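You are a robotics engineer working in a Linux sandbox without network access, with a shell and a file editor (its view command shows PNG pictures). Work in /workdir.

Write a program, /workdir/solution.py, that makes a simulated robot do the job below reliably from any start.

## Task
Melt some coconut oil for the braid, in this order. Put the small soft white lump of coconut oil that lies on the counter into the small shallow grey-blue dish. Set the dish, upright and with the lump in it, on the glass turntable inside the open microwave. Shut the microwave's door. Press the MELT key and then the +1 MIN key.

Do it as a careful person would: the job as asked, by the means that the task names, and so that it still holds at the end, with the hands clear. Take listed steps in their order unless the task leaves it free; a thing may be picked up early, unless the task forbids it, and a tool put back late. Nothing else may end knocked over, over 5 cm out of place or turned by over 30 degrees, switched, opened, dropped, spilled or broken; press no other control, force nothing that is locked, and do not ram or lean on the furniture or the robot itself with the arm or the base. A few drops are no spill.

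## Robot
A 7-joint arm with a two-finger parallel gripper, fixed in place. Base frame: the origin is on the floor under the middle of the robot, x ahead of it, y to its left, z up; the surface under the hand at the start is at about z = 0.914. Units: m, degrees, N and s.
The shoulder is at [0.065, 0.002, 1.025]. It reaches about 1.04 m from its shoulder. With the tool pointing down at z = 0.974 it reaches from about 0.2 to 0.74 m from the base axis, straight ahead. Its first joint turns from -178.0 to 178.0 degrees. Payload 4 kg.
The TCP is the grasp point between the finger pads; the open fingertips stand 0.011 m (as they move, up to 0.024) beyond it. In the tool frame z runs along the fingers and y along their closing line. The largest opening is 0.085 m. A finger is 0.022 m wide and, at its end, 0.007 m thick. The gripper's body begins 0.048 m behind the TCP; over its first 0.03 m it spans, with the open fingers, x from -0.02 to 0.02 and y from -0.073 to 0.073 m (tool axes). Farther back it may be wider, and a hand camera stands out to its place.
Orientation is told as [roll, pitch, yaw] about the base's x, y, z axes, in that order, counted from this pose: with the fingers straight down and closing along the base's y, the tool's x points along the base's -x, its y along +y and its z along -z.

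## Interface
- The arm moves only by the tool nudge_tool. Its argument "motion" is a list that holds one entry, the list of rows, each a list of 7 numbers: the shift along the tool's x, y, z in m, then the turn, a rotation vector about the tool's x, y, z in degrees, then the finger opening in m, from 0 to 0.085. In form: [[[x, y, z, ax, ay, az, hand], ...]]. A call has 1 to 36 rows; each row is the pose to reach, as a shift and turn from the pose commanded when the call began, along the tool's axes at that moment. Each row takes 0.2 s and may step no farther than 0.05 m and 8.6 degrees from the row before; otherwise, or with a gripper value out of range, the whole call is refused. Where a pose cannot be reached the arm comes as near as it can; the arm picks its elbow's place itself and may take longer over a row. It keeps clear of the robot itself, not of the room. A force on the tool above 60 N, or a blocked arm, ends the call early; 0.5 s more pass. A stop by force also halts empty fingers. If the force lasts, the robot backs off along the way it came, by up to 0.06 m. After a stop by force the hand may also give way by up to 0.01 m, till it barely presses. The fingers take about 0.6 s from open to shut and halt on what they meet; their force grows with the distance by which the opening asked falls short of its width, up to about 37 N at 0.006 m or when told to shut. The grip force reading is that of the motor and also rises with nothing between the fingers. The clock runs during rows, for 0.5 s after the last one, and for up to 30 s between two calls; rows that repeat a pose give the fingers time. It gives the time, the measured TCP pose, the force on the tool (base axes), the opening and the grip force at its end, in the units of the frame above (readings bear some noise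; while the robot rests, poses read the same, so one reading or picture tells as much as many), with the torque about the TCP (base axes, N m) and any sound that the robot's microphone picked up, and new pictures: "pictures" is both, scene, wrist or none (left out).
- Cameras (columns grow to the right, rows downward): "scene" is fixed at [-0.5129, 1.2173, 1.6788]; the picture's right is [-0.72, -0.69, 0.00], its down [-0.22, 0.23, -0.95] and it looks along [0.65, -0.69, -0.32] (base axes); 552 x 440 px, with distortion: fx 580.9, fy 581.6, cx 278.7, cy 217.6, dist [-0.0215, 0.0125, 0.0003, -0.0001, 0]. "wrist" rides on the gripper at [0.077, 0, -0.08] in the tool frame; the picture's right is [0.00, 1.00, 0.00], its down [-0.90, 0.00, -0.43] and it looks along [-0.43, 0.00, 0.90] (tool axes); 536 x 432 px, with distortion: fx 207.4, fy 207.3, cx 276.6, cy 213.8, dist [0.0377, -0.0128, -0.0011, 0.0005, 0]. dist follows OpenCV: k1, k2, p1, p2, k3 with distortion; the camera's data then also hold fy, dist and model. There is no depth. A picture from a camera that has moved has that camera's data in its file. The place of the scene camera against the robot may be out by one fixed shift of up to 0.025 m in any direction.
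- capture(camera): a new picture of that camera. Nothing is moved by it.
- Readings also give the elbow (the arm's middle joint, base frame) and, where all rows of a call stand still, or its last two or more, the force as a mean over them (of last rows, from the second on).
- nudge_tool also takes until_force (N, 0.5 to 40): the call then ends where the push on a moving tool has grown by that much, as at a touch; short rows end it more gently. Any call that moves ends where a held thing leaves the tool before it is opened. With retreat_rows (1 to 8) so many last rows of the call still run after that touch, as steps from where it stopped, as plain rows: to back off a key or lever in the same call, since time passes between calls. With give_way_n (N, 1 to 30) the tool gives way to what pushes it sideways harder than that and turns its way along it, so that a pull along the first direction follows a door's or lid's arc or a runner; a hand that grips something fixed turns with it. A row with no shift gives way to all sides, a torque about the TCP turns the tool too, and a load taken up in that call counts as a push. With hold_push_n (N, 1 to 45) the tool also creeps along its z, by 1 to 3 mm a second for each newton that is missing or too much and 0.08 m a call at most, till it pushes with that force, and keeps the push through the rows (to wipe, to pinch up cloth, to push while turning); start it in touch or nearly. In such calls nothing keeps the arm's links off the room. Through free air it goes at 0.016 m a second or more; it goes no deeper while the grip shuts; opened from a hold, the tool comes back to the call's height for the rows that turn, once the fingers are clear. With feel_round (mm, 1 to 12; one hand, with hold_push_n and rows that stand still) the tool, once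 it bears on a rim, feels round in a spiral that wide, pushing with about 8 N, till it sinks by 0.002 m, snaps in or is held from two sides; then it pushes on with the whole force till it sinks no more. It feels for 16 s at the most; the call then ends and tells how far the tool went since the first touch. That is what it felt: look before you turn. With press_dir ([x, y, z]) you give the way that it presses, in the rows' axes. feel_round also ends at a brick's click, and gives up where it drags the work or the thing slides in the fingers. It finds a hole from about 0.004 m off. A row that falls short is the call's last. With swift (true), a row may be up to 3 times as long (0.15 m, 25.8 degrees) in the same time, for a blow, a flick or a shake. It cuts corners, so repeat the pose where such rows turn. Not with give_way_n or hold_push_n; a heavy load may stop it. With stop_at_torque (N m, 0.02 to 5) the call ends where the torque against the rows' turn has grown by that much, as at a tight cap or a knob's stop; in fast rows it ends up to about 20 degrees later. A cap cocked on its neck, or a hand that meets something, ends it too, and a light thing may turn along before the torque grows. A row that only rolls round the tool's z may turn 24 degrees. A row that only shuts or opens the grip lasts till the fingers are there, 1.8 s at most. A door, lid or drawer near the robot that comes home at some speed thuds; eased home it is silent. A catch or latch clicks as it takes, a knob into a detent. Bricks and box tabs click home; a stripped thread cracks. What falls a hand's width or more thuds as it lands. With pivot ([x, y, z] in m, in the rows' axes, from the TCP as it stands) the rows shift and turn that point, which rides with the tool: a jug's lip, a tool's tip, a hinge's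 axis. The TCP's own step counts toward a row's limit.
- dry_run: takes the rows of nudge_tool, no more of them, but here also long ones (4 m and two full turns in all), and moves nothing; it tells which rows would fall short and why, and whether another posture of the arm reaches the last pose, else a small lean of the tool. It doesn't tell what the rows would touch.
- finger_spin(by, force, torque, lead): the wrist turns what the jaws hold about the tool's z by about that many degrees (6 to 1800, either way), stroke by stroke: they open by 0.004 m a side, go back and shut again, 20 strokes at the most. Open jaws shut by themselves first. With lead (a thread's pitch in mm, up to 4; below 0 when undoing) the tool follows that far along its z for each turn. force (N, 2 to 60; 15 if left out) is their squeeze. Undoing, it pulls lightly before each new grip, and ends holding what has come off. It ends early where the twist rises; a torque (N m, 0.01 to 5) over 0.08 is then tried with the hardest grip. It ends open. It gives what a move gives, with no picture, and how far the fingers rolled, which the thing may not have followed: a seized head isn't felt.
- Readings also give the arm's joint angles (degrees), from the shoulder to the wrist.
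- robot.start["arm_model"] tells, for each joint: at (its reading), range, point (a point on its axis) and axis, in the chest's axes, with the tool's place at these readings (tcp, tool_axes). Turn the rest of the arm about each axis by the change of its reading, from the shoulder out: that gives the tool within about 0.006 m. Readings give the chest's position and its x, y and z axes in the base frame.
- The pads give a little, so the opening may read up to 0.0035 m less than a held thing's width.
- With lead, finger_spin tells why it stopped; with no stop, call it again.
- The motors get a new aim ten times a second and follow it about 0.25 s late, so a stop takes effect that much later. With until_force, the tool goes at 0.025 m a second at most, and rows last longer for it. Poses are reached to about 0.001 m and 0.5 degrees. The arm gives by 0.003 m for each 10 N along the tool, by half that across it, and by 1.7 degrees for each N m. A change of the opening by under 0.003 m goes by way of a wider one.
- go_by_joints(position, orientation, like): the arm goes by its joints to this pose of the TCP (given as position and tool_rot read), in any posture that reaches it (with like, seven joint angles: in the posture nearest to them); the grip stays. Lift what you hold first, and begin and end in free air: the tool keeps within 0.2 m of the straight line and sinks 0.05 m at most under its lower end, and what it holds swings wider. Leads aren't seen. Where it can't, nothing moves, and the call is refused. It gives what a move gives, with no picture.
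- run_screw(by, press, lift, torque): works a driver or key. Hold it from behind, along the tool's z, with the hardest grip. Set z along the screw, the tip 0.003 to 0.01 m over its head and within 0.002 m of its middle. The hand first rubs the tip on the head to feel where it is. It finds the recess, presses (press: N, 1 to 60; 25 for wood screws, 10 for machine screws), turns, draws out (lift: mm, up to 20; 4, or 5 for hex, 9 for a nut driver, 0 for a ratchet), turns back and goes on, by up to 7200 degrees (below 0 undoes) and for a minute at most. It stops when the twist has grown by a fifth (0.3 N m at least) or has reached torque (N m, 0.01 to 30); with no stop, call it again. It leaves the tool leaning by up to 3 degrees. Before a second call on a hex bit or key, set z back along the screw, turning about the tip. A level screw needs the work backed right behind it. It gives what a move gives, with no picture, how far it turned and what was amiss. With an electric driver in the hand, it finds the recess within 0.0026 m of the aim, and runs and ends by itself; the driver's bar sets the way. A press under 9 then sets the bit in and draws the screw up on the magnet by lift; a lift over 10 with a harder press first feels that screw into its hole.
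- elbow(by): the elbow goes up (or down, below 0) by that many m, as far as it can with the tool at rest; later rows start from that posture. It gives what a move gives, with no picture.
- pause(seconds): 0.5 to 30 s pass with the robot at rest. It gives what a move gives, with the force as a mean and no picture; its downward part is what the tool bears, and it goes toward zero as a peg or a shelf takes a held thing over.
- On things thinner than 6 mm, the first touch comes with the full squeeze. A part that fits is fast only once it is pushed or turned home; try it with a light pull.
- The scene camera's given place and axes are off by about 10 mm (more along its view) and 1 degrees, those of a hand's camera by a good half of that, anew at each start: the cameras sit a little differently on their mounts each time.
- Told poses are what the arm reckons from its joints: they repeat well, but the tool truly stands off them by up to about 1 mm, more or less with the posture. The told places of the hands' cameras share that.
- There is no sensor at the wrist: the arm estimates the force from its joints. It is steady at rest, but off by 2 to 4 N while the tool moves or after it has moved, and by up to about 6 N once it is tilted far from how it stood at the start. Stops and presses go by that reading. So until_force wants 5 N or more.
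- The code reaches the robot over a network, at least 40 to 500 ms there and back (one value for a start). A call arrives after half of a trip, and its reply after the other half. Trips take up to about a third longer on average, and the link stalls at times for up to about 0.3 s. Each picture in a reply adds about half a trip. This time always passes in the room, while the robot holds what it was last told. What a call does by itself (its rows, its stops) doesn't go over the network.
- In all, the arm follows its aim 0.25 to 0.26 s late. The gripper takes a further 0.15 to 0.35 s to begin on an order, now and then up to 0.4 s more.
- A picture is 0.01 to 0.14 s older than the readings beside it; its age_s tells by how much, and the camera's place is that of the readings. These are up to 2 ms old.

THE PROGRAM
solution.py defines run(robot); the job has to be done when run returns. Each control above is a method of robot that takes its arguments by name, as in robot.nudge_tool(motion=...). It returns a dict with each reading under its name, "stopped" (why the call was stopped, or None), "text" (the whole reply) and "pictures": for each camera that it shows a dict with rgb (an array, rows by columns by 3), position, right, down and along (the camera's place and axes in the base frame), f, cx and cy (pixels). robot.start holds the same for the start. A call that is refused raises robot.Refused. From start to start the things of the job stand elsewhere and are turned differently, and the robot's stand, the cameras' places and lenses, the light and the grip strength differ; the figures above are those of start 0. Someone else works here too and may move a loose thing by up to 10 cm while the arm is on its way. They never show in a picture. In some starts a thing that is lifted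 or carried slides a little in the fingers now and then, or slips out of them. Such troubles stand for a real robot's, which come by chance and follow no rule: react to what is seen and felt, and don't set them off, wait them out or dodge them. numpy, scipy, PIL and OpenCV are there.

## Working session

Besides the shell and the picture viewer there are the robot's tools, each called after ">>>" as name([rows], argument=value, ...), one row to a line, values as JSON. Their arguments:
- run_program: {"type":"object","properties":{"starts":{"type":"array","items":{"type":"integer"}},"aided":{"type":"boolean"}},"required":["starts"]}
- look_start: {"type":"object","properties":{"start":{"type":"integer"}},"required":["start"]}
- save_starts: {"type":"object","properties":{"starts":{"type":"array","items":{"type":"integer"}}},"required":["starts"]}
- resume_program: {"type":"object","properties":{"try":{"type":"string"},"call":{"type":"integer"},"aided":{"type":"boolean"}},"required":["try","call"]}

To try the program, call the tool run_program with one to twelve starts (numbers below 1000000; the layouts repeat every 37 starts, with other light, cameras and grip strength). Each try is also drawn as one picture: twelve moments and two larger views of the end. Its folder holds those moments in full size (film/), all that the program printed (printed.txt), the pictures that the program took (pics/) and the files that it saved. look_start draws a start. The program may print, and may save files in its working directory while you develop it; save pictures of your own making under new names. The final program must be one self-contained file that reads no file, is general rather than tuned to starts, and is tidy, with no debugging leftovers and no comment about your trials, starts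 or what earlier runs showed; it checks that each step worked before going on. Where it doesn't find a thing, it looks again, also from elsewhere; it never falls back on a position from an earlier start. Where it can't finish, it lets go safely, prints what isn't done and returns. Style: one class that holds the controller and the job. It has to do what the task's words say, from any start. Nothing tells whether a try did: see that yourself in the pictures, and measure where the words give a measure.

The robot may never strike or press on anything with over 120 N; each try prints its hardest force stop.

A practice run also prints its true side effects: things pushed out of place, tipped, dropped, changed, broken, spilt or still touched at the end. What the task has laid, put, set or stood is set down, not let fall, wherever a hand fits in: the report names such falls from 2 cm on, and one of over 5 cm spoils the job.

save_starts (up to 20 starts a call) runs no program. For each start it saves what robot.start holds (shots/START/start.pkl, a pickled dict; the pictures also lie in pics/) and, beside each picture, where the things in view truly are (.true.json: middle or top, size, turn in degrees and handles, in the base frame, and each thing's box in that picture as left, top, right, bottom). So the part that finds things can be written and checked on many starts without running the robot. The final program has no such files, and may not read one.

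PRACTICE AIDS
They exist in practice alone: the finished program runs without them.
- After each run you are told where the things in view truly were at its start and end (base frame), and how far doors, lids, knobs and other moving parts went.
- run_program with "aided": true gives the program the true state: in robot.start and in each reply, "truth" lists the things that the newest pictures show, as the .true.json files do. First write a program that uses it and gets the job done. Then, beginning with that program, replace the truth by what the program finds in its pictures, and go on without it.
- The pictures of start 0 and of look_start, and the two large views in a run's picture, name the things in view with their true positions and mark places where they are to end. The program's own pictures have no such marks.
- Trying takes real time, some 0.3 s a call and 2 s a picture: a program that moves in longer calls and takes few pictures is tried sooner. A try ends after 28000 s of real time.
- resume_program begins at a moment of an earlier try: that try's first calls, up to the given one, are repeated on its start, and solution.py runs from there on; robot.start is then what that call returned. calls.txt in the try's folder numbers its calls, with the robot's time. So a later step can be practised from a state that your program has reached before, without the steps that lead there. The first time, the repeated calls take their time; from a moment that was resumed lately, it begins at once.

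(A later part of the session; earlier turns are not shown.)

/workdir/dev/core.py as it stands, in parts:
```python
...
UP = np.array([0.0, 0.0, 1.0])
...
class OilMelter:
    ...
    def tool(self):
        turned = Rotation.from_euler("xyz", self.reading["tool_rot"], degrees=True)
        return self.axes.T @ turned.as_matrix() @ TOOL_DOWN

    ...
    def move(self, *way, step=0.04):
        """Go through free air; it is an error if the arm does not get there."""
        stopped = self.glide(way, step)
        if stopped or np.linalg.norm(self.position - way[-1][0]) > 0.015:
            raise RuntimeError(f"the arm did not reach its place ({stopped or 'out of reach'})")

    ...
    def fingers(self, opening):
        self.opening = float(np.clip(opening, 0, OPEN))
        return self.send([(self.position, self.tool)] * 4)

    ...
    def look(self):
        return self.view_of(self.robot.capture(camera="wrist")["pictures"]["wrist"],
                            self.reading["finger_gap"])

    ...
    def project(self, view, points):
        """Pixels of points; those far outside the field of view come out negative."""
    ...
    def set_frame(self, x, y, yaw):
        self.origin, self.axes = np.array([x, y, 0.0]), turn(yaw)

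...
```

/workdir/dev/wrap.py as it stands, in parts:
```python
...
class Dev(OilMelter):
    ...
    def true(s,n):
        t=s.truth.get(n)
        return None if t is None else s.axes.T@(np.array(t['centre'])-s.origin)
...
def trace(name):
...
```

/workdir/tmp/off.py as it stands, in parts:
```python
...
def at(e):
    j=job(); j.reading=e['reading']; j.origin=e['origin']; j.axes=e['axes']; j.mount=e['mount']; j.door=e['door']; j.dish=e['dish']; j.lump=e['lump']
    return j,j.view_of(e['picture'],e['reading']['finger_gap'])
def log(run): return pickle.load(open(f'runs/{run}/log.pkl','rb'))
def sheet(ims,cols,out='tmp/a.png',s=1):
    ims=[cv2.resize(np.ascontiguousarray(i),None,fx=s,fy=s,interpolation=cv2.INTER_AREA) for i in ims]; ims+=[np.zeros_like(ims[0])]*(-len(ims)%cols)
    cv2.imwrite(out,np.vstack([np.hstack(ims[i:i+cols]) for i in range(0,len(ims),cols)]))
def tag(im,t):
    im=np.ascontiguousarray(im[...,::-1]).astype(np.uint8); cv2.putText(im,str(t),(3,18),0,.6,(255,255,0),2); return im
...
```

```bash
cd /workdir && cat > tmp/tr.sh <<'E'
#!/bin/bash
# tr.sh run from to
awk -v a=${2:-0} -v b=${3:-9999} '$1+0>=a && $1+0<=b' runs/$1/trace.txt | sed -e 's/ el[0-9.]*//' -e 's/  */ /g' -e 's/(0\.[0-9]s)//' -e "s/'//g" -e 's/[a-z_]*\/traced\///' -e 's/stopped in row/st/' -e 's/the force on the tool changed by.*/FORCE/'| cut -c1-${4:-175}
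E
chmod +x tmp/tr.sh; grep -h "fit_microwave" runs/013*/trace.txt | awk '{print}' | cut -c1-130 | awk 'NR%4==0'; grep -H "door_angle\|read_display ->" runs/013*/trace.txt | cut -c10-100 | awk 'NR%2==1'; tmp/tr.sh 013_start27 60 150
```

```text
  30.1 fit_microwave -> True mount [-2.5956 -0.3162 -7.1577 -0.2884 -0.0212 -0.0939] err [-0.5532 -1.6287  0.    ] yaw -0.30 (0.1s
  27.4 fit_microwave -> True mount [ 7.6274  0.9691  6.3017 -0.3659  0.0273 -0.121 ] err [-1.4343  0.8453  0.    ] yaw 0.08 (0.1s)
  28.7 fit_microwave -> True mount [-0.5223  1.925  -2.5204  0.1842  0.343  -0.0071] err [-0.0229 -2.907   0.    ] yaw 0.08 (0.1s)
  35.1 fit_microwave -> True mount [-1.1515 -4.6528 -9.9741  0.5494 -0.1873  0.431 ] err [-1.3447 -1.132   0.    ] yaw 0.06 (0.1s)
  30.8 fit_microwave -> True mount [-3.313  -3.3404 -4.2074  0.5643 -0.2948  0.0153] err [ 1.2371 -0.7214  0.    ] yaw 0.11 (0.1s)
  25.7 fit_microwave -> True mount [-3.0366 -1.852   5.7824  0.1468 -0.0878 -0.1049] err [1.6938 1.2069 0.    ] yaw -0.03 (0.1s)
  29.3 fit_microwave -> True mount [-3.1727 -3.6127 -4.1655 -0.1132 -0.0691  0.2062] err [2.3577 0.4243 0.    ] yaw 0.06 (0.1s)
  30.5 fit_microwave -> True mount [3.5892 1.1778 5.2446 0.2438 0.1004 0.3269] err [-0.9738 -1.4066  0.    ] yaw 0.25 (0.1s)
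start11/trace.txt:  20.9 door_angle -> 75.5  (0.0s)
start12/trace.txt: 243.0 read_display -> ['.', ([ 0.    ,  0.0006, -0.0005])]  (0.0s)
start12/trace.txt: 262.3 read_display -> ['.', ([ 0.    ,  0.0004, -0.0009])]  (0.1s)
start13/trace.txt: 167.5 read_display -> ['.', ([ 0.    ,  0.0007, -0.003 ])]  (0.0s)
start13/trace.txt: 186.8 read_display -> ['.', ([ 0.    ,  0.0001, -0.0028])]  (0.0s)
start2/trace.txt: 150.6 read_display -> ['.', ([ 0.    ,  0.0002, -0.0003])]  (0.0s)
start2/trace.txt: 170.7 read_display -> ['.', ([ 0.    , -0.0004, -0.0005])]  (0.0s)
start27/trace.txt: 173.0 read_display -> ['.', ([ 0.    ,  0.0005, -0.0005])]  (0.0s)
start27/trace.txt: 193.4 read_display -> ['.', ([ 0.    , -0.    , -0.0005])]  (0.0s)
start3/trace.txt: 146.3 read_display -> ['.', ([0.    , 0.0006, 0.0007])]  (0.0s)
start3/trace.txt: 166.6 read_display -> ['.', ([0.    , 0.0004, 0.0005])]  (0.0s)
start7/trace.txt:  21.7 door_angle -> 81.0  (0.0s)
start7/trace.txt: 184.5 read_display -> ['.', ([ 0.    ,  0.0001, -0.0004])]  (0.0s)
 60.6 give_up_lump 7 [-0.5605 -0.3264 1.0348] e0.5 J [-42, 38, -59, 72, 33, 87, 11] F [0.0, -0.4, 0.1] g 0.0365 0.1 
 63.9 close_look 13 [-0.3897 -0.3914 1.0326] e1.2 J [-58, 34, -46, 72, 24, 84, -18] F [0.2, 0.8, -0.8] g 0.0851 0.0 
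 63.9 LOOK 10 search/confirm/close_look dish [-0.3481 -0.3257 0.929 ] 0 lump [-0.548 -0.3203 0.927 ]
 63.9 dishes -> [{place: ([-0.3478, -0.3263, 0.914 ]), radius: 0.0425, share: 1.0}] 
 63.9 holds_lump -> False 
 66.8 close_look 9 [-0.5757 -0.4011 1.0341] e0.9 J [-49, 26, -56, 88, 21, 78, -20] F [0.0, 0.3, 1.3] g 0.0851 0.0 
 66.8 LOOK 11 search/confirm/close_look dish [-0.3481 -0.3257 0.929 ] 0 lump [-0.548 -0.3203 0.927 ]
 66.8 lumps -> [{place: ([-0.5468, -0.3217, 0.914 ]), width: 0.0177, length: 0.0363, heading: 111.8593, score: 0.5808}, {place: ([-0.5468, -0.3217, 0.914 ]), width: 0.0186, le
 69.6 pick_lump 9 [-0.5467 -0.3212 0.9762] e0.9 J [-43, 42, -58, 78, 35, 79, 8] F [1.2, 0.5, 0.1] g 0.0376 0.1 
 69.6 LOOK 12 pick_lump dish [-0.3481 -0.3257 0.929 ] 0 lump [-0.548 -0.3203 0.927 ]
 69.6 lumps -> [{place: ([-0.5452, -0.3262, 0.914 ]), width: 0.0182, length: 0.0458, heading: 111.6352, score: 0.5879}] 
 72.7 pick_lump 9 [-0.5468 -0.3219 0.9426] e0.7 J [-43, 43, -56, 82, 36, 74, 6] F [1.5, 0.7, -0.4] g 0.0376 0.1 
 74.9 fingers 4 [-0.5468 -0.3219 0.9426] e0.0 J [-43, 43, -56, 82, 36, 74, 6] F [0.9, 1.3, -0.3] g 0.016 0.1 
 76.8 fingers 4 [-0.5468 -0.3219 0.9427] e0.1 J [-43, 43, -56, 82, 36, 74, 6] F [-0.1, 0.7, 2.2] g 0.0141 5.4 
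 79.1 pick_lump 8 [-0.547 -0.3217 0.9847] e0.3 J [-43, 41, -58, 77, 35, 80, 8] F [-0.1, 0.7, -0.8] g 0.0137 4.8 
 79.1 pick_lump -> True 
 83.8 lay_lump 20 [-0.3477 -0.3256 0.9848] e0.8 J [-47, 44, -32, 58, 22, 83, -55] F [0.7, 0.4, -1.2] g 0.0137 4.3 
 83.8 LOOK 13 lay_lump dish [-0.3481 -0.3257 0.929 ] 0 lump [-0.3461 -0.3247 0.969 ]
 83.8 dishes -> [{place: ([-0.3479, -0.326 , 0.914 ]), radius: 0.0424, share: 0.6111}, {place: ([-0.3479, -0.326 , 0.914 ]), radius: 0.0424, share: 0.6111}] 
 87.0 lay_lump 9 [-0.3477 -0.3232 0.9514] e0.5 J [-48, 46, -33, 62, 24, 78, -57] F [0.2, 0.9, 2.0] g 0.0137 4.4 
 88.9 fingers 4 [-0.3477 -0.3232 0.9514] e0.0 J [-48, 46, -33, 62, 24, 78, -57] F [0.9, 0.2, 1.2] g 0.0203 0.0 
 90.6 lay_lump 5 [-0.3477 -0.3232 0.9546] e0.8 J [-48, 45, -33, 62, 23, 78, -57] F [-0.4, -0.2, 0.9] g 0.0276 0.0 
 92.9 lay_lump 8 [-0.3476 -0.3232 1.0051] e0.5 J [-46, 44, -33, 55, 22, 86, -55] F [0.2, 0.2, 0.5] g 0.0276 0.0 
 92.9 lay_lump -> True 
 95.8 close_look 11 [-0.3891 -0.3904 1.0338] e0.6 J [-57, 34, -45, 71, 24, 84, -18] F [1.0, 0.8, 0.4] g 0.0847 0.1 
 95.8 LOOK 14 search/confirm/close_look dish [-0.3481 -0.3257 0.929 ] 0 lump [-0.4181 -0.3695 1.031 ]
 95.8 dishes -> [{place: ([-0.3478, -0.3264, 0.914 ]), radius: 0.0424, share: 1.0}] 
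 95.8 holds_lump -> True 
 95.8 plan_setting -> [([ 0.115, -0.188, 0.96 ]), 19] 
 100.2 bend_wrist 16 [-0.452 -0.3576 1.2993] e2.0 J [-69, -16, -30, 105, -43, 26, 38] F [1.8, 0.7, -1.0] g 0.0199 0.0 
 103.4 by_joints -> True 
 103.4 plan_pinch -> 15 
 107.5 take_dish 17 [-0.4026 -0.3822 0.9985] e1.2 J [-27, 37, -41, 121, -84, -88, 18] F [2.4, 0.7, 0.6] g 0.0199 0.1 
 107.5 LOOK 15 take_dish dish [-0.3481 -0.3257 0.929 ] 0 lump [-0.3881 -0.3756 0.995 ]
 107.5 dishes -> [{place: ([-0.3477, -0.3253, 0.914 ]), radius: 0.0428, share: 0.6111}] 
 110.0 take_dish 7 [-0.3536 -0.3695 0.9776] e0.3 J [-32, 40, -38, 119, -77, -84, 19] F [1.0, 1.3, 0.7] g 0.0199 0.1 
 110.0 LOOK 16 take_dish dish [-0.3481 -0.3257 0.929 ] 0 lump [-0.3391 -0.3627 0.974 ]
 110.0 plan_pinch -> 15 
 112.3 take_dish 6 [-0.4021 -0.3821 0.998 ] e0.4 J [-26, 37, -41, 121, -84, -88, 18] F [1.0, 1.2, 0.5] g 0.0199 0.1 
 112.3 LOOK 17 take_dish dish [-0.3481 -0.3257 0.929 ] 0 lump [-0.3871 -0.3756 0.994 ]
 112.3 dishes -> [{place: ([-0.3483, -0.3264, 0.914 ]), radius: 0.0432, share: 0.6111}] 
 114.7 take_dish 7 [-0.3538 -0.3703 0.9779] e0.6 J [-32, 41, -38, 119, -77, -84, 18] F [1.8, 2.2, -0.4] g 0.0199 0.0 
 114.7 LOOK 18 take_dish dish [-0.3481 -0.3257 0.929 ] 0 lump [-0.3391 -0.3637 0.974 ]
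 117.8 take_dish 10 [-0.3451 -0.3675 0.9482] e0.8 J [-31, 44, -36, 120, -73, -84, 14] F [3.3, 2.8, -0.3] g 0.0199 0.0 
 119.1 settle 3 [-0.3443 -0.3676 0.9481] e0.2 J [-31, 44, -36, 120, -73, -84, 14] F [1.6, 2.9, 0.6] g 0.0199 0.2 
 121.0 fingers 4 [-0.3443 -0.3678 0.949 ] e0.9 J [-31, 44, -36, 120, -73, -84, 14] F [2.0, 2.4, 2.6] g 0.0065 26.4 
 121.0 take_dish -> 15 
 122.7 carry 5 [-0.3442 -0.3673 0.9626] e0.8 J [-32, 43, -37, 119, -74, -84, 17] F [1.5, 1.6, -0.3] g 0.0044 27.2 
 122.7 LOOK 19 carry dish [-0.3441 -0.3247 0.93 ] 2 lump [-0.3381 -0.3697 0.979 ]
 122.7 carry -> True 
 127.7 carry 20 [-0.057 -0.2311 0.9635] e2.6 J [-48, 58, -30, 72, -63, -51, 51] F [2.4, 1.3, 0.9] g 0.0036 26.8 
 127.7 LOOK 20 carry dish [-0.248 -0.3048 0.929 ] 0 lump [-0.0509 -0.2322 0.981 ]
 127.7 carry -> True 
 130.2 carry 7 [-0.0587 -0.2281 1.0055] e1.2 J [-48, 55, -30, 70, -68, -50, 56] F [2.7, 2.1, -0.2] g 0.0032 26.9 
 130.2 LOOK 21 carry dish [-0.248 -0.3048 0.929 ] 0 lump [-0.0519 -0.2292 1.023 ]
 130.2 carry -> True 
 134.0 carry 14 [ 0.1215 -0.2286 1.0059] e0.5 J [-52, 74, -37, 25, -87, -36, 100] F [3.8, 1.7, 1.8] g 0.0032 26.9 
 134.0 LOOK 22 carry dish [-0.248 -0.3048 0.929 ] 0 lump [ 0.1281 -0.2295 1.024 ]
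 134.0 carry -> True 
 136.9 load_dish 9 [ 0.1221 -0.2292 0.9919] e0.6 J [-52, 75, -35, 25, -86, -36, 98] F [3.2, 1.8, 1.5] g 0.0032 26.5 
 136.9 LOOK 23 load_dish dish [-0.248 -0.3048 0.929 ] 0 lump [ 0.1281 -0.2305 1.01 ]
 139.2 fingers 4 [ 0.1221 -0.2292 0.9923] e0.4 J [-52, 75, -35, 25, -86, -36, 98] F [2.7, 1.7, 1.5] g 0.0203 0.1 
 141.3 load_dish 7 [ 0.1044 -0.2349 1.0133] e0.3 J [-53, 70, -34, 34, -84, -37, 92] F [1.6, 2.6, 0.6] g 0.0203 0.0 
 141.3 LOOK 24 load_dish dish [-0.248 -0.3048 0.929 ] 0 lump [ 0.1191 -0.2325 1.01 ]
 144.1 load_dish 9 [ 0.0543 -0.2358 1.0135] e0.7 J [-53, 63, -30, 49, -77, -40, 76] F [1.8, 2.4, -0.7] g 0.0203 0.0 
 144.1 LOOK 25 load_dish dish [-0.248 -0.3048 0.929 ] 0 lump [ 0.0691 -0.2334 1.01 ]
 148.0 load_dish 14 [-0.0552 -0.235 1.0126] e0.8 J [-48, 54, -29, 70, -69, -49, 57] F [1.7, 0.1, -0.2] g 0.0203 0.1 
```

```bash
cd /workdir && tmp/tr.sh 013_start27 44 61; python3 - <<'E'
import sys; sys.path.insert(0,'tmp')
from off import *
L=log('013_start27')
sheet([tag(np.asarray(L[i]['picture']['rgb']),i) for i in (8,9,11,12,13,14,15,19)],4,s=.62)
E
```

```text
 46.1 close_look 11 [-0.5759 -0.4021 1.0333] e0.6 J [-49, 26, -56, 88, 22, 78, -21] F [2.0, 0.2, 0.7] g 0.0851 0.2 
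 46.1 LOOK 8 search/confirm/close_look dish [-0.3481 -0.3257 0.929 ] 0 lump [-0.5611 -0.3253 0.922 ]
 46.1 lumps -> [{place: ([-0.5605, -0.3259, 0.914 ]), width: 0.0266, length: 0.0349, heading: 114.2888, score: 0.5864}, {place: ([-0.5604, -0.3261, 0.914 ]), width: 0.0275, le
 49.1 pick_lump 10 [-0.5605 -0.3256 0.9768] e0.4 J [-43, 41, -58, 80, 34, 78, 9] F [0.0, -1.2, 0.5] g 0.0471 0.1 
 49.1 LOOK 9 pick_lump dish [-0.3481 -0.3257 0.929 ] 0 lump [-0.5611 -0.3253 0.922 ]
 49.1 lumps -> [{place: ([-0.559 , -0.3282, 0.914 ]), width: 0.0262, length: 0.0347, heading: 114.2956, score: 0.6966}, {place: ([-0.5598, -0.3268, 0.914 ]), width: 0.0272, le
 52.3 pick_lump 9 [-0.5609 -0.3257 0.9413] e0.5 J [-43, 43, -57, 83, 36, 73, 7] F [0.9, 0.0, 1.1] g 0.0471 0.1 
 54.2 fingers 4 [-0.5608 -0.3257 0.9415] e0.2 J [-43, 43, -57, 83, 36, 73, 7] F [1.6, 0.4, 1.8] g 0.0256 1.6 
 56.5 pick_lump 8 [-0.5604 -0.3265 0.9843] e0.6 J [-42, 40, -58, 78, 34, 80, 9] F [1.1, 0.0, 0.0] g 0.0256 0.7 
 56.5 pick_lump -> False 
 58.4 fingers 4 [-0.5604 -0.3265 0.9843] e0.0 J [-42, 40, -58, 78, 34, 80, 9] F [1.1, 0.3, 0.4] g 0.0365 0.1 
 60.6 give_up_lump 7 [-0.5605 -0.3264 1.0348] e0.5 J [-42, 38, -59, 72, 33, 87, 11] F [0.0, -0.4, 0.1] g 0.0365 0.1 
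```

View /workdir/tmp/a.png

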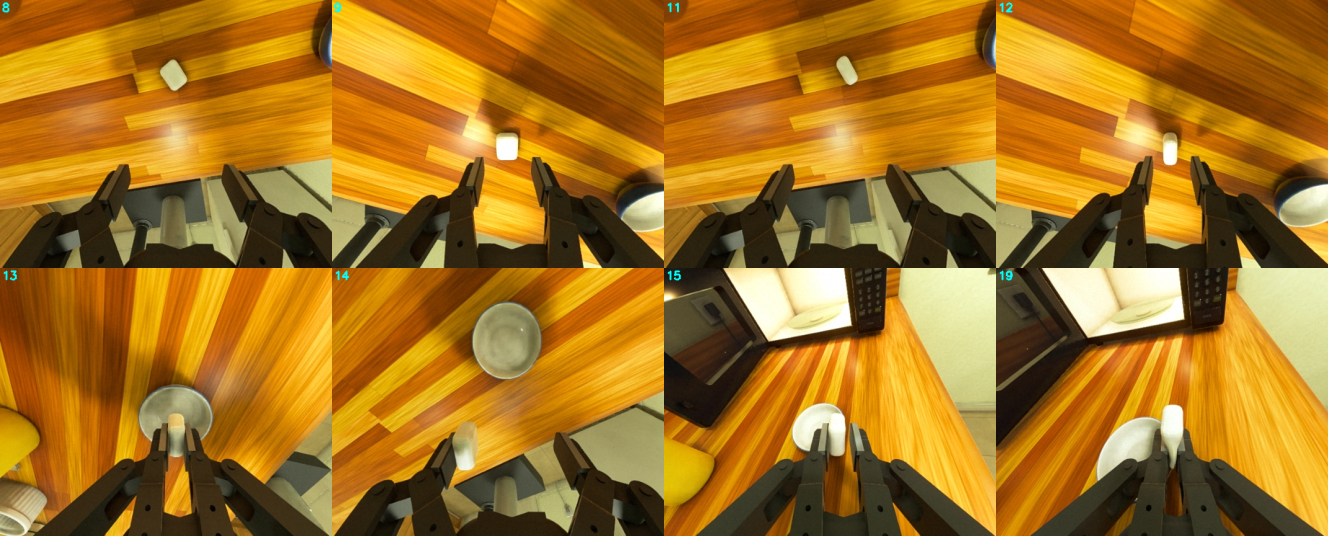

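```bash
cd /workdir && tmp/tr.sh 013_start12 40 125 160 | grep -v "close_look [0-9]\|settle"; python3 - <<'E'
import sys; sys.path.insert(0,'tmp')
from off import *
L=log('013_start12')
sheet([tag(np.asarray(L[i]['picture']['rgb']),i) for i in range(8,20)],4,s=.62)
E
```

```text
 42.4 LOOK 7 search/confirm/close_look dish [-0.408 -0.4154 0.929 ] 0 lump [-0.5578 -0.3275 0.922 ]
 42.4 lumps -> [{place: ([-0.5592, -0.327 , 0.914 ]), width: 0.0269, length: 0.0351, heading: 115.0009, score: 0.5944}, {place: ([-0.5592, -0.327 , 0.914 ]), wi
 45.1 pick_lump 9 [-0.5596 -0.3273 0.9762] e0.6 J [-4, 31, -63, 97, 29, 71, 4] F [2.3, 2.3, 0.9] g 0.0473 0.1 
 45.1 LOOK 8 pick_lump dish [-0.408 -0.4154 0.929 ] 0 lump [-0.5578 -0.3275 0.922 ]
 45.1 lumps -> [{place: ([-0.5581, -0.33 , 0.914 ]), width: 0.0266, length: 0.034, heading: 115.2155, score: 0.5561}] 
 48.1 pick_lump 9 [-0.5586 -0.3269 0.9416] e0.6 J [-3, 33, -61, 101, 32, 65, 2] F [0.2, -0.3, 0.3] g 0.0473 0.0 
 50.0 fingers 4 [-0.5587 -0.3268 0.9416] e0.1 J [-3, 33, -61, 101, 32, 65, 2] F [0.0, 0.0, 0.6] g 0.0257 1.4 
 52.2 pick_lump 8 [-0.5592 -0.3271 0.9848] e0.3 J [-4, 30, -63, 96, 28, 71, 6] F [0.2, 1.9, -0.2] g 0.0257 0.9 
 52.2 pick_lump -> True 
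 56.9 lay_lump 20 [-0.409 -0.414 0.9842] e0.8 J [-17, 18, -38, 102, 12, 65, -55] F [0.1, 3.8, -0.4] g 0.0257 0.6 
 56.9 LOOK 9 lay_lump dish [-0.408 -0.4154 0.929 ] 0 lump [-0.408 -0.414 0.965]
 56.9 dishes -> [{place: ([-0.4104, -0.4147, 0.914 ]), radius: 0.043, share: 0.5833}] 
 59.9 lay_lump 9 [-0.4108 -0.4117 0.951 ] e0.5 J [-16, 20, -37, 105, 14, 59, -57] F [-1.6, 2.4, 3.1] g 0.0257 1.0 
 61.6 fingers 4 [-0.4107 -0.4116 0.951 ] e0.1 J [-16, 20, -37, 105, 14, 59, -57] F [-1.4, 2.6, 3.0] g 0.0324 0.1 
 63.2 lay_lump 5 [-0.4108 -0.4115 0.9546] e0.4 J [-16, 20, -37, 105, 14, 60, -56] F [0.7, 0.7, 1.2] g 0.0397 0.0 
 65.5 lay_lump 8 [-0.411 -0.4116 1.0051] e0.5 J [-17, 16, -38, 99, 11, 68, -53] F [0.4, 0.5, 1.9] g 0.0397 0.0 
 65.5 lay_lump -> True 
 68.3 LOOK 10 search/confirm/close_look dish [-0.408 -0.4154 0.929 ] 0 lump [-0.4143 -0.3934 0.934 ]
 68.3 dishes -> [{place: ([-0.4093, -0.4146, 0.914 ]), radius: 0.0429, share: 1.0}] 
 68.3 holds_lump -> True 
 68.3 plan_setting -> [([ 0.125, -0.178, 0.96 ]), 10] 
 72.5 bend_wrist 16 [-0.4163 -0.2712 1.299 ] e0.3 J [-21, -15, -30, 105, -40, 26, 36] F [-1.5, 2.2, -0.6] g 0.0197 0.0 
 75.7 by_joints -> True 
 75.7 plan_pinch -> -15 
 81.8 take_dish 18 [-0.4822 -0.4365 0.9982] e2.3 J [68, 33, 3, 115, -132, -88, 13] F [-1.6, 2.1, 0.4] g 0.0197 0.1 
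 81.8 LOOK 11 take_dish dish [-0.408 -0.4154 0.929 ] 0 lump [-0.4143 -0.3934 0.934 ]
 81.8 dishes -> [{place: ([-0.4097, -0.4139, 0.914 ]), radius: 0.0428, share: 0.5833}] 
 84.2 take_dish 7 [-0.4372 -0.4493 0.9781] e0.7 J [64, 34, 4, 120, -127, -81, 10] F [-1.0, 1.9, 1.5] g 0.0197 0.0 
 84.2 LOOK 12 take_dish dish [-0.408 -0.4154 0.929 ] 0 lump [-0.4143 -0.3934 0.934 ]
 84.2 plan_pinch -> -15 
 86.3 take_dish 6 [-0.4846 -0.4358 0.9982] e0.4 J [68, 33, 2, 114, -132, -88, 12] F [-0.7, 1.8, 1.5] g 0.0197 0.1 
 86.3 LOOK 13 take_dish dish [-0.408 -0.4154 0.929 ] 0 lump [-0.4143 -0.3934 0.934 ]
 86.3 dishes -> [{place: ([-0.4098, -0.4139, 0.914 ]), radius: 0.0427, share: 0.625}] 
 88.6 take_dish 7 [-0.4374 -0.4493 0.9766] e1.2 J [63, 33, 4, 120, -127, -81, 10] F [0.0, 0.9, 3.7] g 0.0197 0.0 
 88.6 LOOK 14 take_dish dish [-0.408 -0.4154 0.929 ] 0 lump [-0.4143 -0.3934 0.934 ]
 88.6 plan_pinch -> -15 
 90.8 take_dish 6 [-0.4846 -0.4356 0.9987] e0.8 J [68, 33, 2, 114, -132, -88, 13] F [-0.4, 3.5, 1.0] g 0.0197 0.1 
 90.8 LOOK 15 take_dish dish [-0.408 -0.4154 0.929 ] 0 lump [-0.4143 -0.3934 0.934 ]
 90.8 dishes -> [{place: ([-0.41 , -0.4139, 0.914 ]), radius: 0.0429, share: 0.5833}] 
 93.3 take_dish 7 [-0.4373 -0.4488 0.9776] e0.1 J [64, 34, 5, 120, -127, -80, 10] F [2.0, 2.0, 3.0] g 0.0197 0.1 
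 93.3 LOOK 16 take_dish dish [-0.408 -0.4154 0.929 ] 0 lump [-0.4143 -0.3934 0.934 ]
 93.3 plan_pinch -> -15 
 95.4 take_dish 6 [-0.4852 -0.4365 0.9985] e0.5 J [69, 33, 3, 114, -132, -88, 13] F [-0.6, 2.7, 1.1] g 0.0197 0.1 
 95.4 LOOK 17 take_dish dish [-0.408 -0.4154 0.929 ] 0 lump [-0.4143 -0.3934 0.934 ]
 95.4 dishes -> [{place: ([-0.4098, -0.4141, 0.914 ]), radius: 0.0428, share: 0.5833}] 
 97.7 take_dish 7 [-0.4371 -0.4481 0.9782] e1.1 J [64, 34, 5, 120, -127, -80, 11] F [-0.7, 4.7, 1.6] g 0.0197 0.1 
 97.7 LOOK 18 take_dish dish [-0.408 -0.4154 0.929 ] 0 lump [-0.4143 -0.3934 0.934 ]
 97.7 take_dish -> None 
 97.7 load_dish -> False 
 102.8 bend_wrist 21 [-0.4126 -0.2636 1.5111] e2.8 J [72, -18, 33, 107, -33, -26, 46] F [-2.0, 1.1, -1.6] g 0.0853 0.1 
 106.0 by_joints -> True 
 109.4 LOOK 19 search/confirm/close_look dish [-0.408 -0.4154 0.929 ] 0 lump [-0.4143 -0.3934 0.934 ]
 109.4 dishes -> [{place: ([-0.409 , -0.4148, 0.914 ]), radius: 0.0428, share: 1.0}] 
 109.4 holds_lump -> True 
 109.4 plan_setting -> [([ 0.125, -0.178, 0.96 ]), 10] 
 113.6 bend_wrist 16 [-0.417 -0.2729 1.3003] e2.3 J [21, -13, 0, 106, -1, 20, 1] F [0.8, 1.9, -0.4] g 0.0197 0.1 
 116.6 by_joints -> True 
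 116.6 plan_pinch -> -15 
 122.8 take_dish 18 [-0.4844 -0.4374 0.9979] e0.6 J [68, 33, 2, 114, -132, -88, 12] F [-0.1, 1.4, 2.8] g 0.0197 0.2 
 122.8 LOOK 20 take_dish dish [-0.408 -0.4154 0.929 ] 0 lump [-0.4143 -0.3934 0.934 ]
 122.8 dishes -> [{place: ([-0.4093, -0.4139, 0.914 ]), radius: 0.0428, share: 0.5833}] 
```

View /workdir/tmp/a.png

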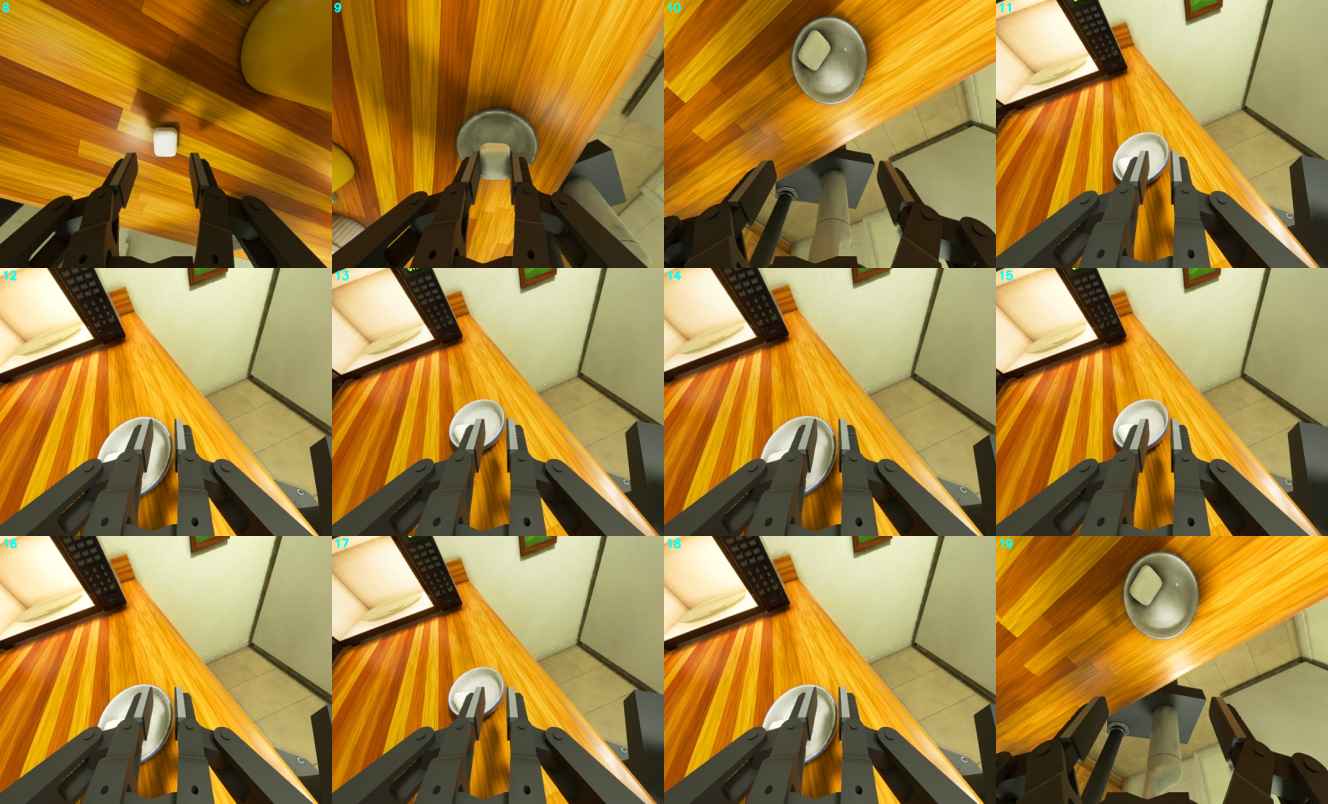

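```bash
cd /workdir && awk '$2>55 && $2<69' runs/013_start12/calls.txt; cat > dev/x1.py <<'E'

def run(robot):
    d=Dev(robot); d.set_frame(1.0155,0.083,-45); d.opening=0.0249; d.door=80
    def show(t):
        d.look(); l=d.truth['coconut oil lump']
        print(t,d.position,d.reading['finger_gap'],d.reading['grip_force'],'lump in tool',1000*d.tool.T@(d.true('coconut oil lump')-d.position),l['top_z'],[c[2] for c in l['corners']],d.true('melting dish'))
    p,t=d.position,d.tool
    show('low')
    d.fingers(d.opening+0.008); show('open')
    d.opening+=0.007
    d.move((d.position+0.004*UP,t)); show('wider')
    for dz in (.004,.004,.004,.004,.004,.03):
        d.move((d.position+dz*UP,t),step=.015); show(dz)
    pickle.dump(d.log,open('log.pkl','wb'))
E
cat dev/core.py dev/wrap.py dev/x1.py > solution.py
```

```text
25 56.9 s nudge_tool
26 57.0 s capture
27 59.9 s nudge_tool
28 61.6 s nudge_tool
29 63.2 s nudge_tool
30 65.5 s nudge_tool
31 68.3 s nudge_tool
32 68.5 s capture
```

>>> resume_program(try="013_start12", call=27, aided=true)

```text
start 12: the program ran to its end; ended at 76 s after 18 calls; force stops 0; side effects: none; picture: runs/014_start12/film.png
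truly, at the start (base frame, m): coconut oil lump middle [0.389, 0.247, 0.922]; melting dish middle [0.433, 0.079, 0.929], turned -135.0 degrees; microwave door middle [0.87, 0.184, 1.055], turned to 80.0 degrees (shut 0.0, open 100.0); mug middle [0.535, 0.302, 0.961], turned 15.0 degrees; soften key middle [0.722, -0.194, 1.064], slid to -0.0 (shut 0.0, open 0.002); three key middle [0.707, -0.209, 1.03], slid to -0.0 (shut 0.0, open 0.002); thirty second key middle [0.722, -0.194, 1.05], slid to -0.0 (shut 0.0, open 0.002); six key middle [0.707, -0.209, 1.016], slid to -0.0 (shut 0.0, open 0.002); reheat key middle [0.737, -0.179, 1.064], slid to -0.0 (shut 0.0, open 0.002); two key middle [0.722, -0.194, 1.03], slid to -0.0 (shut 0.0, open 0.002); ten second key middle [0.737, -0.179, 1.05], slid to -0.0 (shut 0.0, open 0.002); nine key middle [0.707, -0.209, 1.0], slid to -0.0 (shut 0.0, open 0.002); five key middle [0.722, -0.194, 1.016], slid to -0.0 (shut 0.0, open 0.002); one key middle [0.737, -0.179, 1.03], slid to -0.0 (shut 0.0, open 0.002); eight key middle [0.722, -0.194, 1.0], slid to -0.0 (shut 0.0, open 0.002); start key middle [0.707, -0.209, 0.985], slid to -0.0 (shut 0.0, open 0.002)
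truly, at the end (base frame, m): coconut oil lump middle [0.443, 0.097, 0.935]; melting dish middle [0.433, 0.079, 0.929], turned -135.0 degrees; mug middle [0.535, 0.302, 0.961], turned 15.0 degrees; oil brush middle [0.542, 0.422, 0.918], turned -132.0 degrees; oil dish middle [0.412, 0.426, 0.937], turned -135.0 degrees
truly, parts that move: microwave door turns from 0 (shut) to 100 (open) degrees: 80 at the start, 80 to 80 on the way, 80 at the end; soften key slides from 0 (shut) to 2 (open) mm: -0 at the start, -0 to -0 on the way, -0 at the end; three key slides from 0 (shut) to 2 (open) mm: -0 at the start, -0 to -0 on the way, -0 at the end; thirty second key slides from 0 (shut) to 2 (open) mm: -0 at the start, -0 to -0 on the way, -0 at the end; six key slides from 0 (shut) to 2 (open) mm: -0 at the start, -0 to -0 on the way, -0 at the end; reheat key slides from 0 (shut) to 2 (open) mm: -0 at the start, -0 to -0 on the way, -0 at the end; two key slides from 0 (shut) to 2 (open) mm: -0 at the start, -0 to -0 on the way, -0 at the end; ten second key slides from 0 (shut) to 2 (open) mm: -0 at the start, -0 to -0 on the way, -0 at the end
low [-0.412 -0.411  0.951] 0.0257 1.0 lump in tool [ 0.7281  0.475  18.9972] 0.939 [0.933, 0.933, 0.933, 0.93] [-0.4091 -0.4147  0.929 ]
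open [-0.4119 -0.4109  0.9511] 0.0324 0.1 lump in tool [ 1.3866 -2.1975 21.1054] 0.938 [0.932, 0.928, 0.929, 0.932] [-0.4091 -0.4147  0.929 ]
wider [-0.4119 -0.4109  0.9546] 0.0397 0.2 lump in tool [ 1.1369 -6.6572 22.6214] 0.941 [0.93, 0.933, 0.933, 0.93] [-0.4091 -0.4147  0.929 ]
0.004 [-0.412  -0.4112  0.9585] 0.0397 0.1 lump in tool [ 0.8111 -7.7507 25.5272] 0.943 [0.932, 0.933, 0.933, 0.932] [-0.4091 -0.4147  0.929 ]
0.004 [-0.412  -0.411   0.9624] 0.0397 0.1 lump in tool [ 1.058  -8.9192 28.4313] 0.945 [0.931, 0.937, 0.937, 0.931] [-0.4091 -0.4147  0.929 ]
0.004 [-0.4114 -0.4114  0.9667] 0.0397 0.5 lump in tool [  0.9233 -13.0626  31.7442] 0.947 [0.928, 0.941, 0.941, 0.928] [-0.4091 -0.4147  0.929 ]
0.004 [-0.4116 -0.4113  0.9711] 0.0397 0.0 lump in tool [  1.2988 -16.5206  36.1579] 0.947 [0.928, 0.941, 0.941, 0.928] [-0.4091 -0.4147  0.929 ]
0.004 [-0.4113 -0.4113  0.9748] 0.0397 0.0 lump in tool [  1.512  -16.6514  39.8136] 0.947 [0.928, 0.941, 0.941, 0.928] [-0.4091 -0.4147  0.929 ]
0.03 [-0.4117 -0.411   1.0048] 0.0397 0.1 lump in tool [  1.3611 -16.0929  69.8566] 0.947 [0.928, 0.941, 0.941, 0.928] [-0.4091 -0.4147  0.929 ]
```

```bash
cd /workdir && python3 - <<'E'
import sys; sys.path.insert(0,'tmp')
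from off import *
L=log('014_start12')
ims=[tag(cv2.resize(np.asarray(L[i]['picture']['rgb'])[170:330,180:340],None,fx=2,fy=2,interpolation=cv2.INTER_CUBIC),i) for i in (0,1,2,3,4,5,6,8)]
L=log('013_start27')
ims+=[tag(cv2.resize(np.asarray(L[i]['picture']['rgb'])[y:y+160,x:x+160],None,fx=2,fy=2,interpolation=cv2.INTER_CUBIC),i) for i,x,y in ((13,200,190),(14,140,210),(15,200,190),(25,200,190))]
sheet(ims,4)
E
for s in 2 3 7 11 13 35; do echo == $s; tmp/tr.sh 013_start$s 0 999 140 | grep -B6 -A3 "lay_lump -> \|pick_lump -> False" | grep "LOOK\|fingers\|->" | grep -v "dishes ->\|lumps ->" | cut -c1-125; done
```

```text
== 2
 65.6 LOOK 11 lay_lump dish [-0.3885 -0.2435 0.929 ] 0 lump [-0.3875 -0.2445 0.967 ]
 70.7 fingers 4 [-0.3905 -0.2436 0.9505] e0.2 J [62, 53, -28, 44, 24, 81, -67] F [1.1, -1.0, 0.7] g 0.0327 0.0 
 74.8 lay_lump -> True 
 78.2 LOOK 12 search/confirm/close_look dish [-0.3885 -0.2435 0.929 ] 0 lump [-0.3895 -0.2395 0.93 ]
== 3
 57.5 LOOK 9 lay_lump dish [-0.2584 -0.3726 0.929 ] 0 lump [-0.2591 -0.3733 0.964 ]
 62.6 fingers 4 [-0.259 -0.3683 0.9508] e0.0 J [-132, -39, -111, 93, -38, 74, -3] F [-1.1, -0.7, 0.1] g 0.0308 0.1 
 66.6 lay_lump -> True 
 69.3 LOOK 10 search/confirm/close_look dish [-0.2584 -0.3726 0.929 ] 0 lump [-0.2641 -0.3499 0.934 ]
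== 7
 55.0 fingers 4 [-0.5588 -0.3247 0.9414] e0.1 J [-12, 23, -35, 103, 16, 58, -5] F [0.3, 0.4, -0.4] g 0.0257 1.2 
 57.2 fingers 4 [-0.5587 -0.3249 0.9408] e0.6 J [-12, 23, -35, 103, 16, 58, -5] F [0.1, 0.4, -1.3] g 0.0236 0.1 st 4: the hel
 59.1 fingers 4 [-0.5587 -0.3249 0.9408] e0.0 J [-12, 23, -35, 103, 16, 58, -5] F [0.2, 0.0, -1.5] g 0.0189 0.5 
 61.4 pick_lump -> False 
 63.4 fingers 4 [-0.5591 -0.3245 0.9849] e1.0 J [-13, 20, -36, 98, 13, 66, -3] F [0.1, 0.8, -2.2] g 0.0304 0.1 
 89.3 LOOK 13 lay_lump dish [-0.203 -0.1838 0.929 ] 0 lump [-0.202 -0.1838 0.966 ]
 94.5 fingers 4 [-0.2051 -0.1817 0.9512] e0.2 J [-29, 43, -8, 61, 6, 76, -53] F [0.1, 1.0, -0.8] g 0.0248 0.1 
 98.6 lay_lump -> True 
 101.7 LOOK 14 search/confirm/close_look dish [-0.203 -0.1838 0.929 ] 0 lump [-0.2069 -0.1678 0.932 ]
== 11
 62.0 LOOK 9 lay_lump dish [-0.3199 -0.3924 0.929 ] 0 lump [-0.3206 -0.3931 0.964 ]
 67.7 fingers 4 [-0.3197 -0.3894 0.9506] e0.1 J [18, 14, -14, 110, 5, 57, -64] F [-0.2, 1.9, 0.5] g 0.0336 0.0 
 72.1 lay_lump -> True 
 75.6 LOOK 10 search/confirm/close_look dish [-0.3199 -0.3924 0.929 ] 0 lump [-0.3185 -0.3881 0.93 ]
== 13
 61.1 fingers 4 [-0.5579 -0.327 0.9419] e0.1 J [-6, 19, 12, 104, -5, 57, 45] F [-0.3, 1.1, 0.5] g 0.0255 0.9 
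 63.4 fingers 4 [-0.5577 -0.3268 0.942 ] e0.3 J [-6, 19, 12, 104, -5, 57, 45] F [-0.1, 1.0, 1.6] g 0.0151 7.7 
 64.2 pick_lump -> False 
 66.0 fingers 4 [-0.5577 -0.3268 0.9418] e0.0 J [-6, 19, 12, 104, -5, 57, 45] F [0.3, 1.4, 0.1] g 0.0339 0.1 
 90.8 LOOK 13 lay_lump dish [-0.2767 -0.2477 0.929 ] 0 lump [-0.2737 -0.2497 0.966 ]
 95.6 fingers 4 [-0.2794 -0.249 0.9516] e0.1 J [-24, 47, 36, 59, -26, 82, -20] F [0.7, 0.2, -0.7] g 0.0235 0.1 
 99.4 lay_lump -> True 
 102.0 LOOK 14 search/confirm/close_look dish [-0.2767 -0.2477 0.929 ] 0 lump [-0.2747 -0.2507 0.932 ]
== 35
 66.3 LOOK 9 lay_lump dish [-0.418 -0.2998 0.929 ] 0 lump [-0.418 -0.3012 0.965 ]
 71.4 fingers 4 [-0.4186 -0.2962 0.9507] e0.0 J [36, 40, 47, 78, -29, 75, -18] F [-1.0, -0.4, 1.3] g 0.0328 0.1 
 75.3 lay_lump -> True 
 78.0 LOOK 10 search/confirm/close_look dish [-0.418 -0.2998 0.929 ] 0 lump [-0.4222 -0.2814 0.935 ]
```

View /workdir/tmp/a.png

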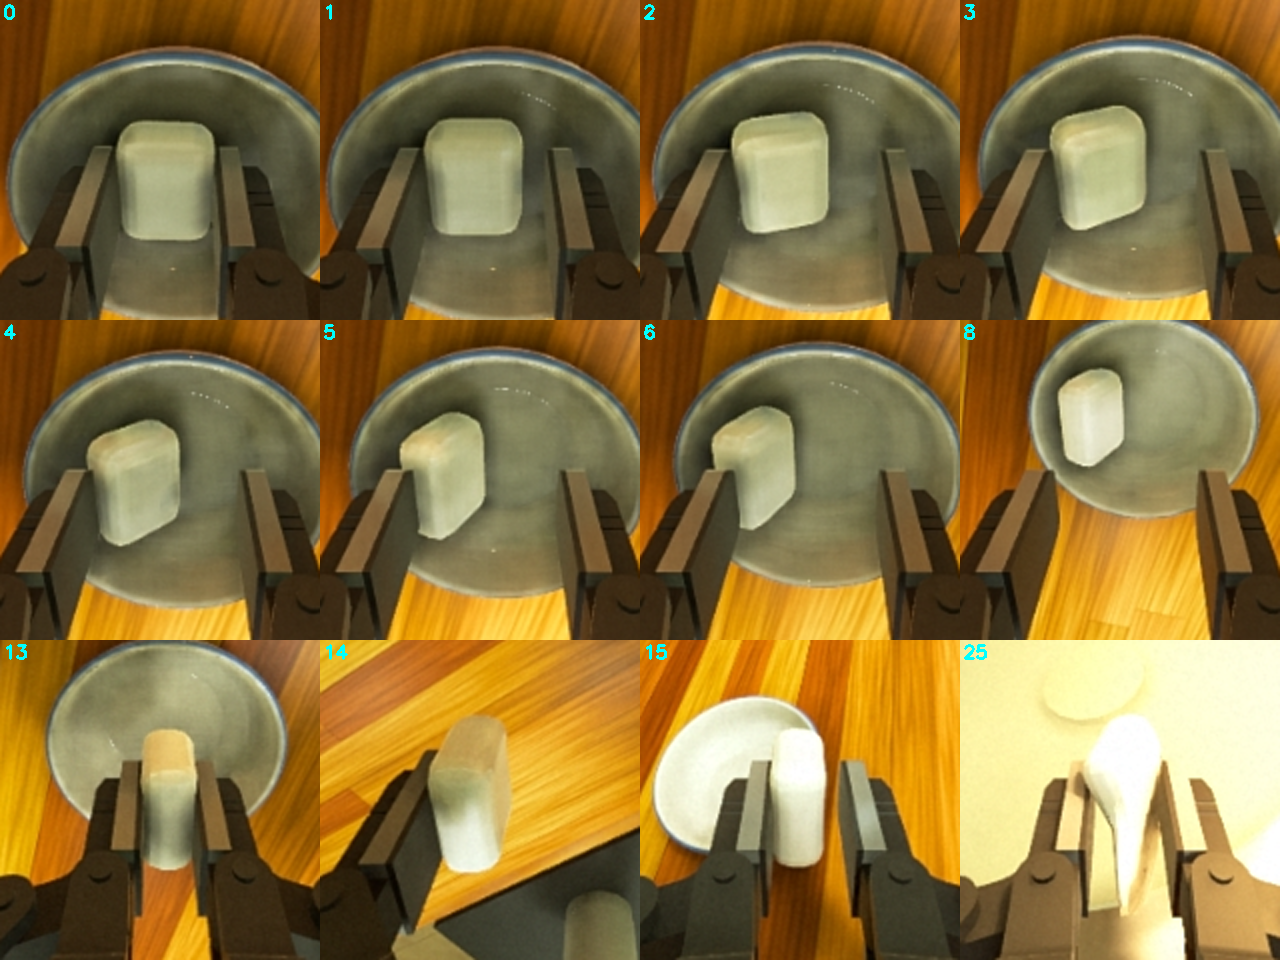

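```bash
cd /workdir && for s in "7 47 84" "13 53 86"; do set -- $s; echo == $1; tmp/tr.sh 013_start$1 $2 $3 400 | grep "LOOK\|fingers\|pick_lump\|lumps" | sed -e 's/ J \[[^]]*\]//' -e 's/, {place.*//' -e 's/dish \[[^]]*\] [0-9]*//' | cut -c1-210; done; python3 - <<'E'
import sys; sys.path.insert(0,'tmp')
from off import *
ims=[]
for r in ('013_start7','013_start13'):
    L=log(r)
    for i,e in enumerate(L[:14]):
        if i>=9 and i!=10:
            j,v=at(e); p=j.project(v,true(j,e,'coconut oil lump')).astype(int); x,y=np.clip(p-60,0,300)
            ims.append(tag(cv2.resize(np.asarray(e['picture']['rgb'])[y:y+120,x:x+120],None,fx=2,fy=2,interpolation=cv2.INTER_CUBIC),i))
sheet(ims,4)
E
```

```text
== 7
 48.6 pick_lump 7 [-0.5582 -0.3242 0.9758] e1.2 F [-0.2, 0.2, 0.3] g 0.0471 0.1 
 48.6 LOOK 9 pick_lump  lump [-0.5586 -0.3233 0.922 ]
 48.6 lumps -> [{place: ([-0.5576, -0.3276, 0.914 ]), width: 0.0266, length: 0.0347, heading: 114.8743, score: 0.6461}
 51.7 pick_lump 9 [-0.5586 -0.326 0.9423] e1.4 F [0.2, 0.4, -2.0] g 0.0471 0.0 
 55.0 fingers 4 [-0.5588 -0.3247 0.9414] e0.1 F [0.3, 0.4, -0.4] g 0.0257 1.2 
 57.2 fingers 4 [-0.5587 -0.3249 0.9408] e0.6 F [0.1, 0.4, -1.3] g 0.0236 0.1 st 4: the held thing left the tool; the commanded pose is 
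 59.1 fingers 4 [-0.5587 -0.3249 0.9408] e0.0 F [0.2, 0.0, -1.5] g 0.0189 0.5 
 61.4 pick_lump 8 [-0.5592 -0.3254 0.9846] e0.6 F [0.0, 0.0, -1.9] g 0.0183 0.2 
 61.4 pick_lump -> False 
 63.4 fingers 4 [-0.5591 -0.3245 0.9849] e1.0 F [0.1, 0.8, -2.2] g 0.0304 0.1 
 69.0 LOOK 10 search/confirm/close_look  lump [-0.5696 -0.3352 0.923 ]
 72.8 LOOK 11 search/confirm/close_look  lump [-0.5696 -0.3352 0.923 ]
 72.8 lumps -> [{place: ([-0.5703, -0.337 , 0.914 ]), width: 0.0223, length: 0.0402, heading: 106.4141, score: 0.586}
 75.3 pick_lump 7 [-0.5705 -0.3365 0.9764] e0.6 F [0.8, -1.1, -0.5] g 0.0418 0.1 
 75.3 LOOK 12 pick_lump  lump [-0.5696 -0.3352 0.923 ]
 75.3 lumps -> [{place: ([-0.5693, -0.3402, 0.914 ]), width: 0.0222, length: 0.0409, heading: 105.9735, score: 0.5054}] 
 78.5 pick_lump 9 [-0.5703 -0.3369 0.9419] e0.2 F [0.6, 0.5, -1.6] g 0.0418 0.0 
 80.6 fingers 4 [-0.5703 -0.3369 0.942 ] e0.1 F [0.7, 0.0, -1.6] g 0.0201 0.0 
 82.2 fingers 4 [-0.5702 -0.3368 0.942 ] e0.1 F [0.8, -0.3, -1.3] g 0.0177 1.8 
== 13
 55.5 pick_lump 9 [-0.5577 -0.3281 0.9418] e1.0 F [1.6, 0.4, 0.7] g 0.0473 0.0 
 61.1 fingers 4 [-0.5579 -0.327 0.9419] e0.1 F [-0.3, 1.1, 0.5] g 0.0255 0.9 
 63.4 fingers 4 [-0.5577 -0.3268 0.942 ] e0.3 F [-0.1, 1.0, 1.6] g 0.0151 7.7 
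 64.2 pick_lump 8 [-0.5577 -0.3268 0.9418] e42.7 F [0.4, 1.2, 0.0] g 0.022 0.0 st 1: the held thing left the tool; the commanded pose is 
 64.2 pick_lump -> False 
 66.0 fingers 4 [-0.5577 -0.3268 0.9418] e0.0 F [0.3, 1.4, 0.1] g 0.0339 0.1 
 71.4 LOOK 10 search/confirm/close_look  lump [-0.5598 -0.3214 0.924 ]
 74.4 LOOK 11 search/confirm/close_look  lump [-0.5598 -0.3214 0.924 ]
 74.4 lumps -> [{place: ([-0.5583, -0.326 , 0.914 ]), width: 0.024, length: 0.0414, heading: 100.3727, score: 0.5694}
 76.8 pick_lump 8 [-0.5579 -0.3254 0.9762] e0.8 F [0.7, -0.2, -1.4] g 0.0441 0.0 
 76.8 LOOK 12 pick_lump  lump [-0.5598 -0.3214 0.924 ]
 76.8 lumps -> [{place: ([-0.5571, -0.3294, 0.914 ]), width: 0.0233, length: 0.0428, heading: 100.1907, score: 0.4547}] 
 79.6 pick_lump 9 [-0.5589 -0.3262 0.9418] e0.7 F [0.7, -1.2, -0.1] g 0.0441 0.1 
 81.4 fingers 4 [-0.5588 -0.3262 0.9419] e0.1 F [0.7, -1.2, -0.2] g 0.022 0.2 
 82.8 fingers 4 [-0.5589 -0.3262 0.9419] e0.1 F [0.7, -1.2, -0.1] g 0.0191 0.1 
 84.4 fingers 4 [-0.5588 -0.3262 0.9421] e0.2 F [0.7, -1.1, 0.2] g 0.0151 5.6 
```

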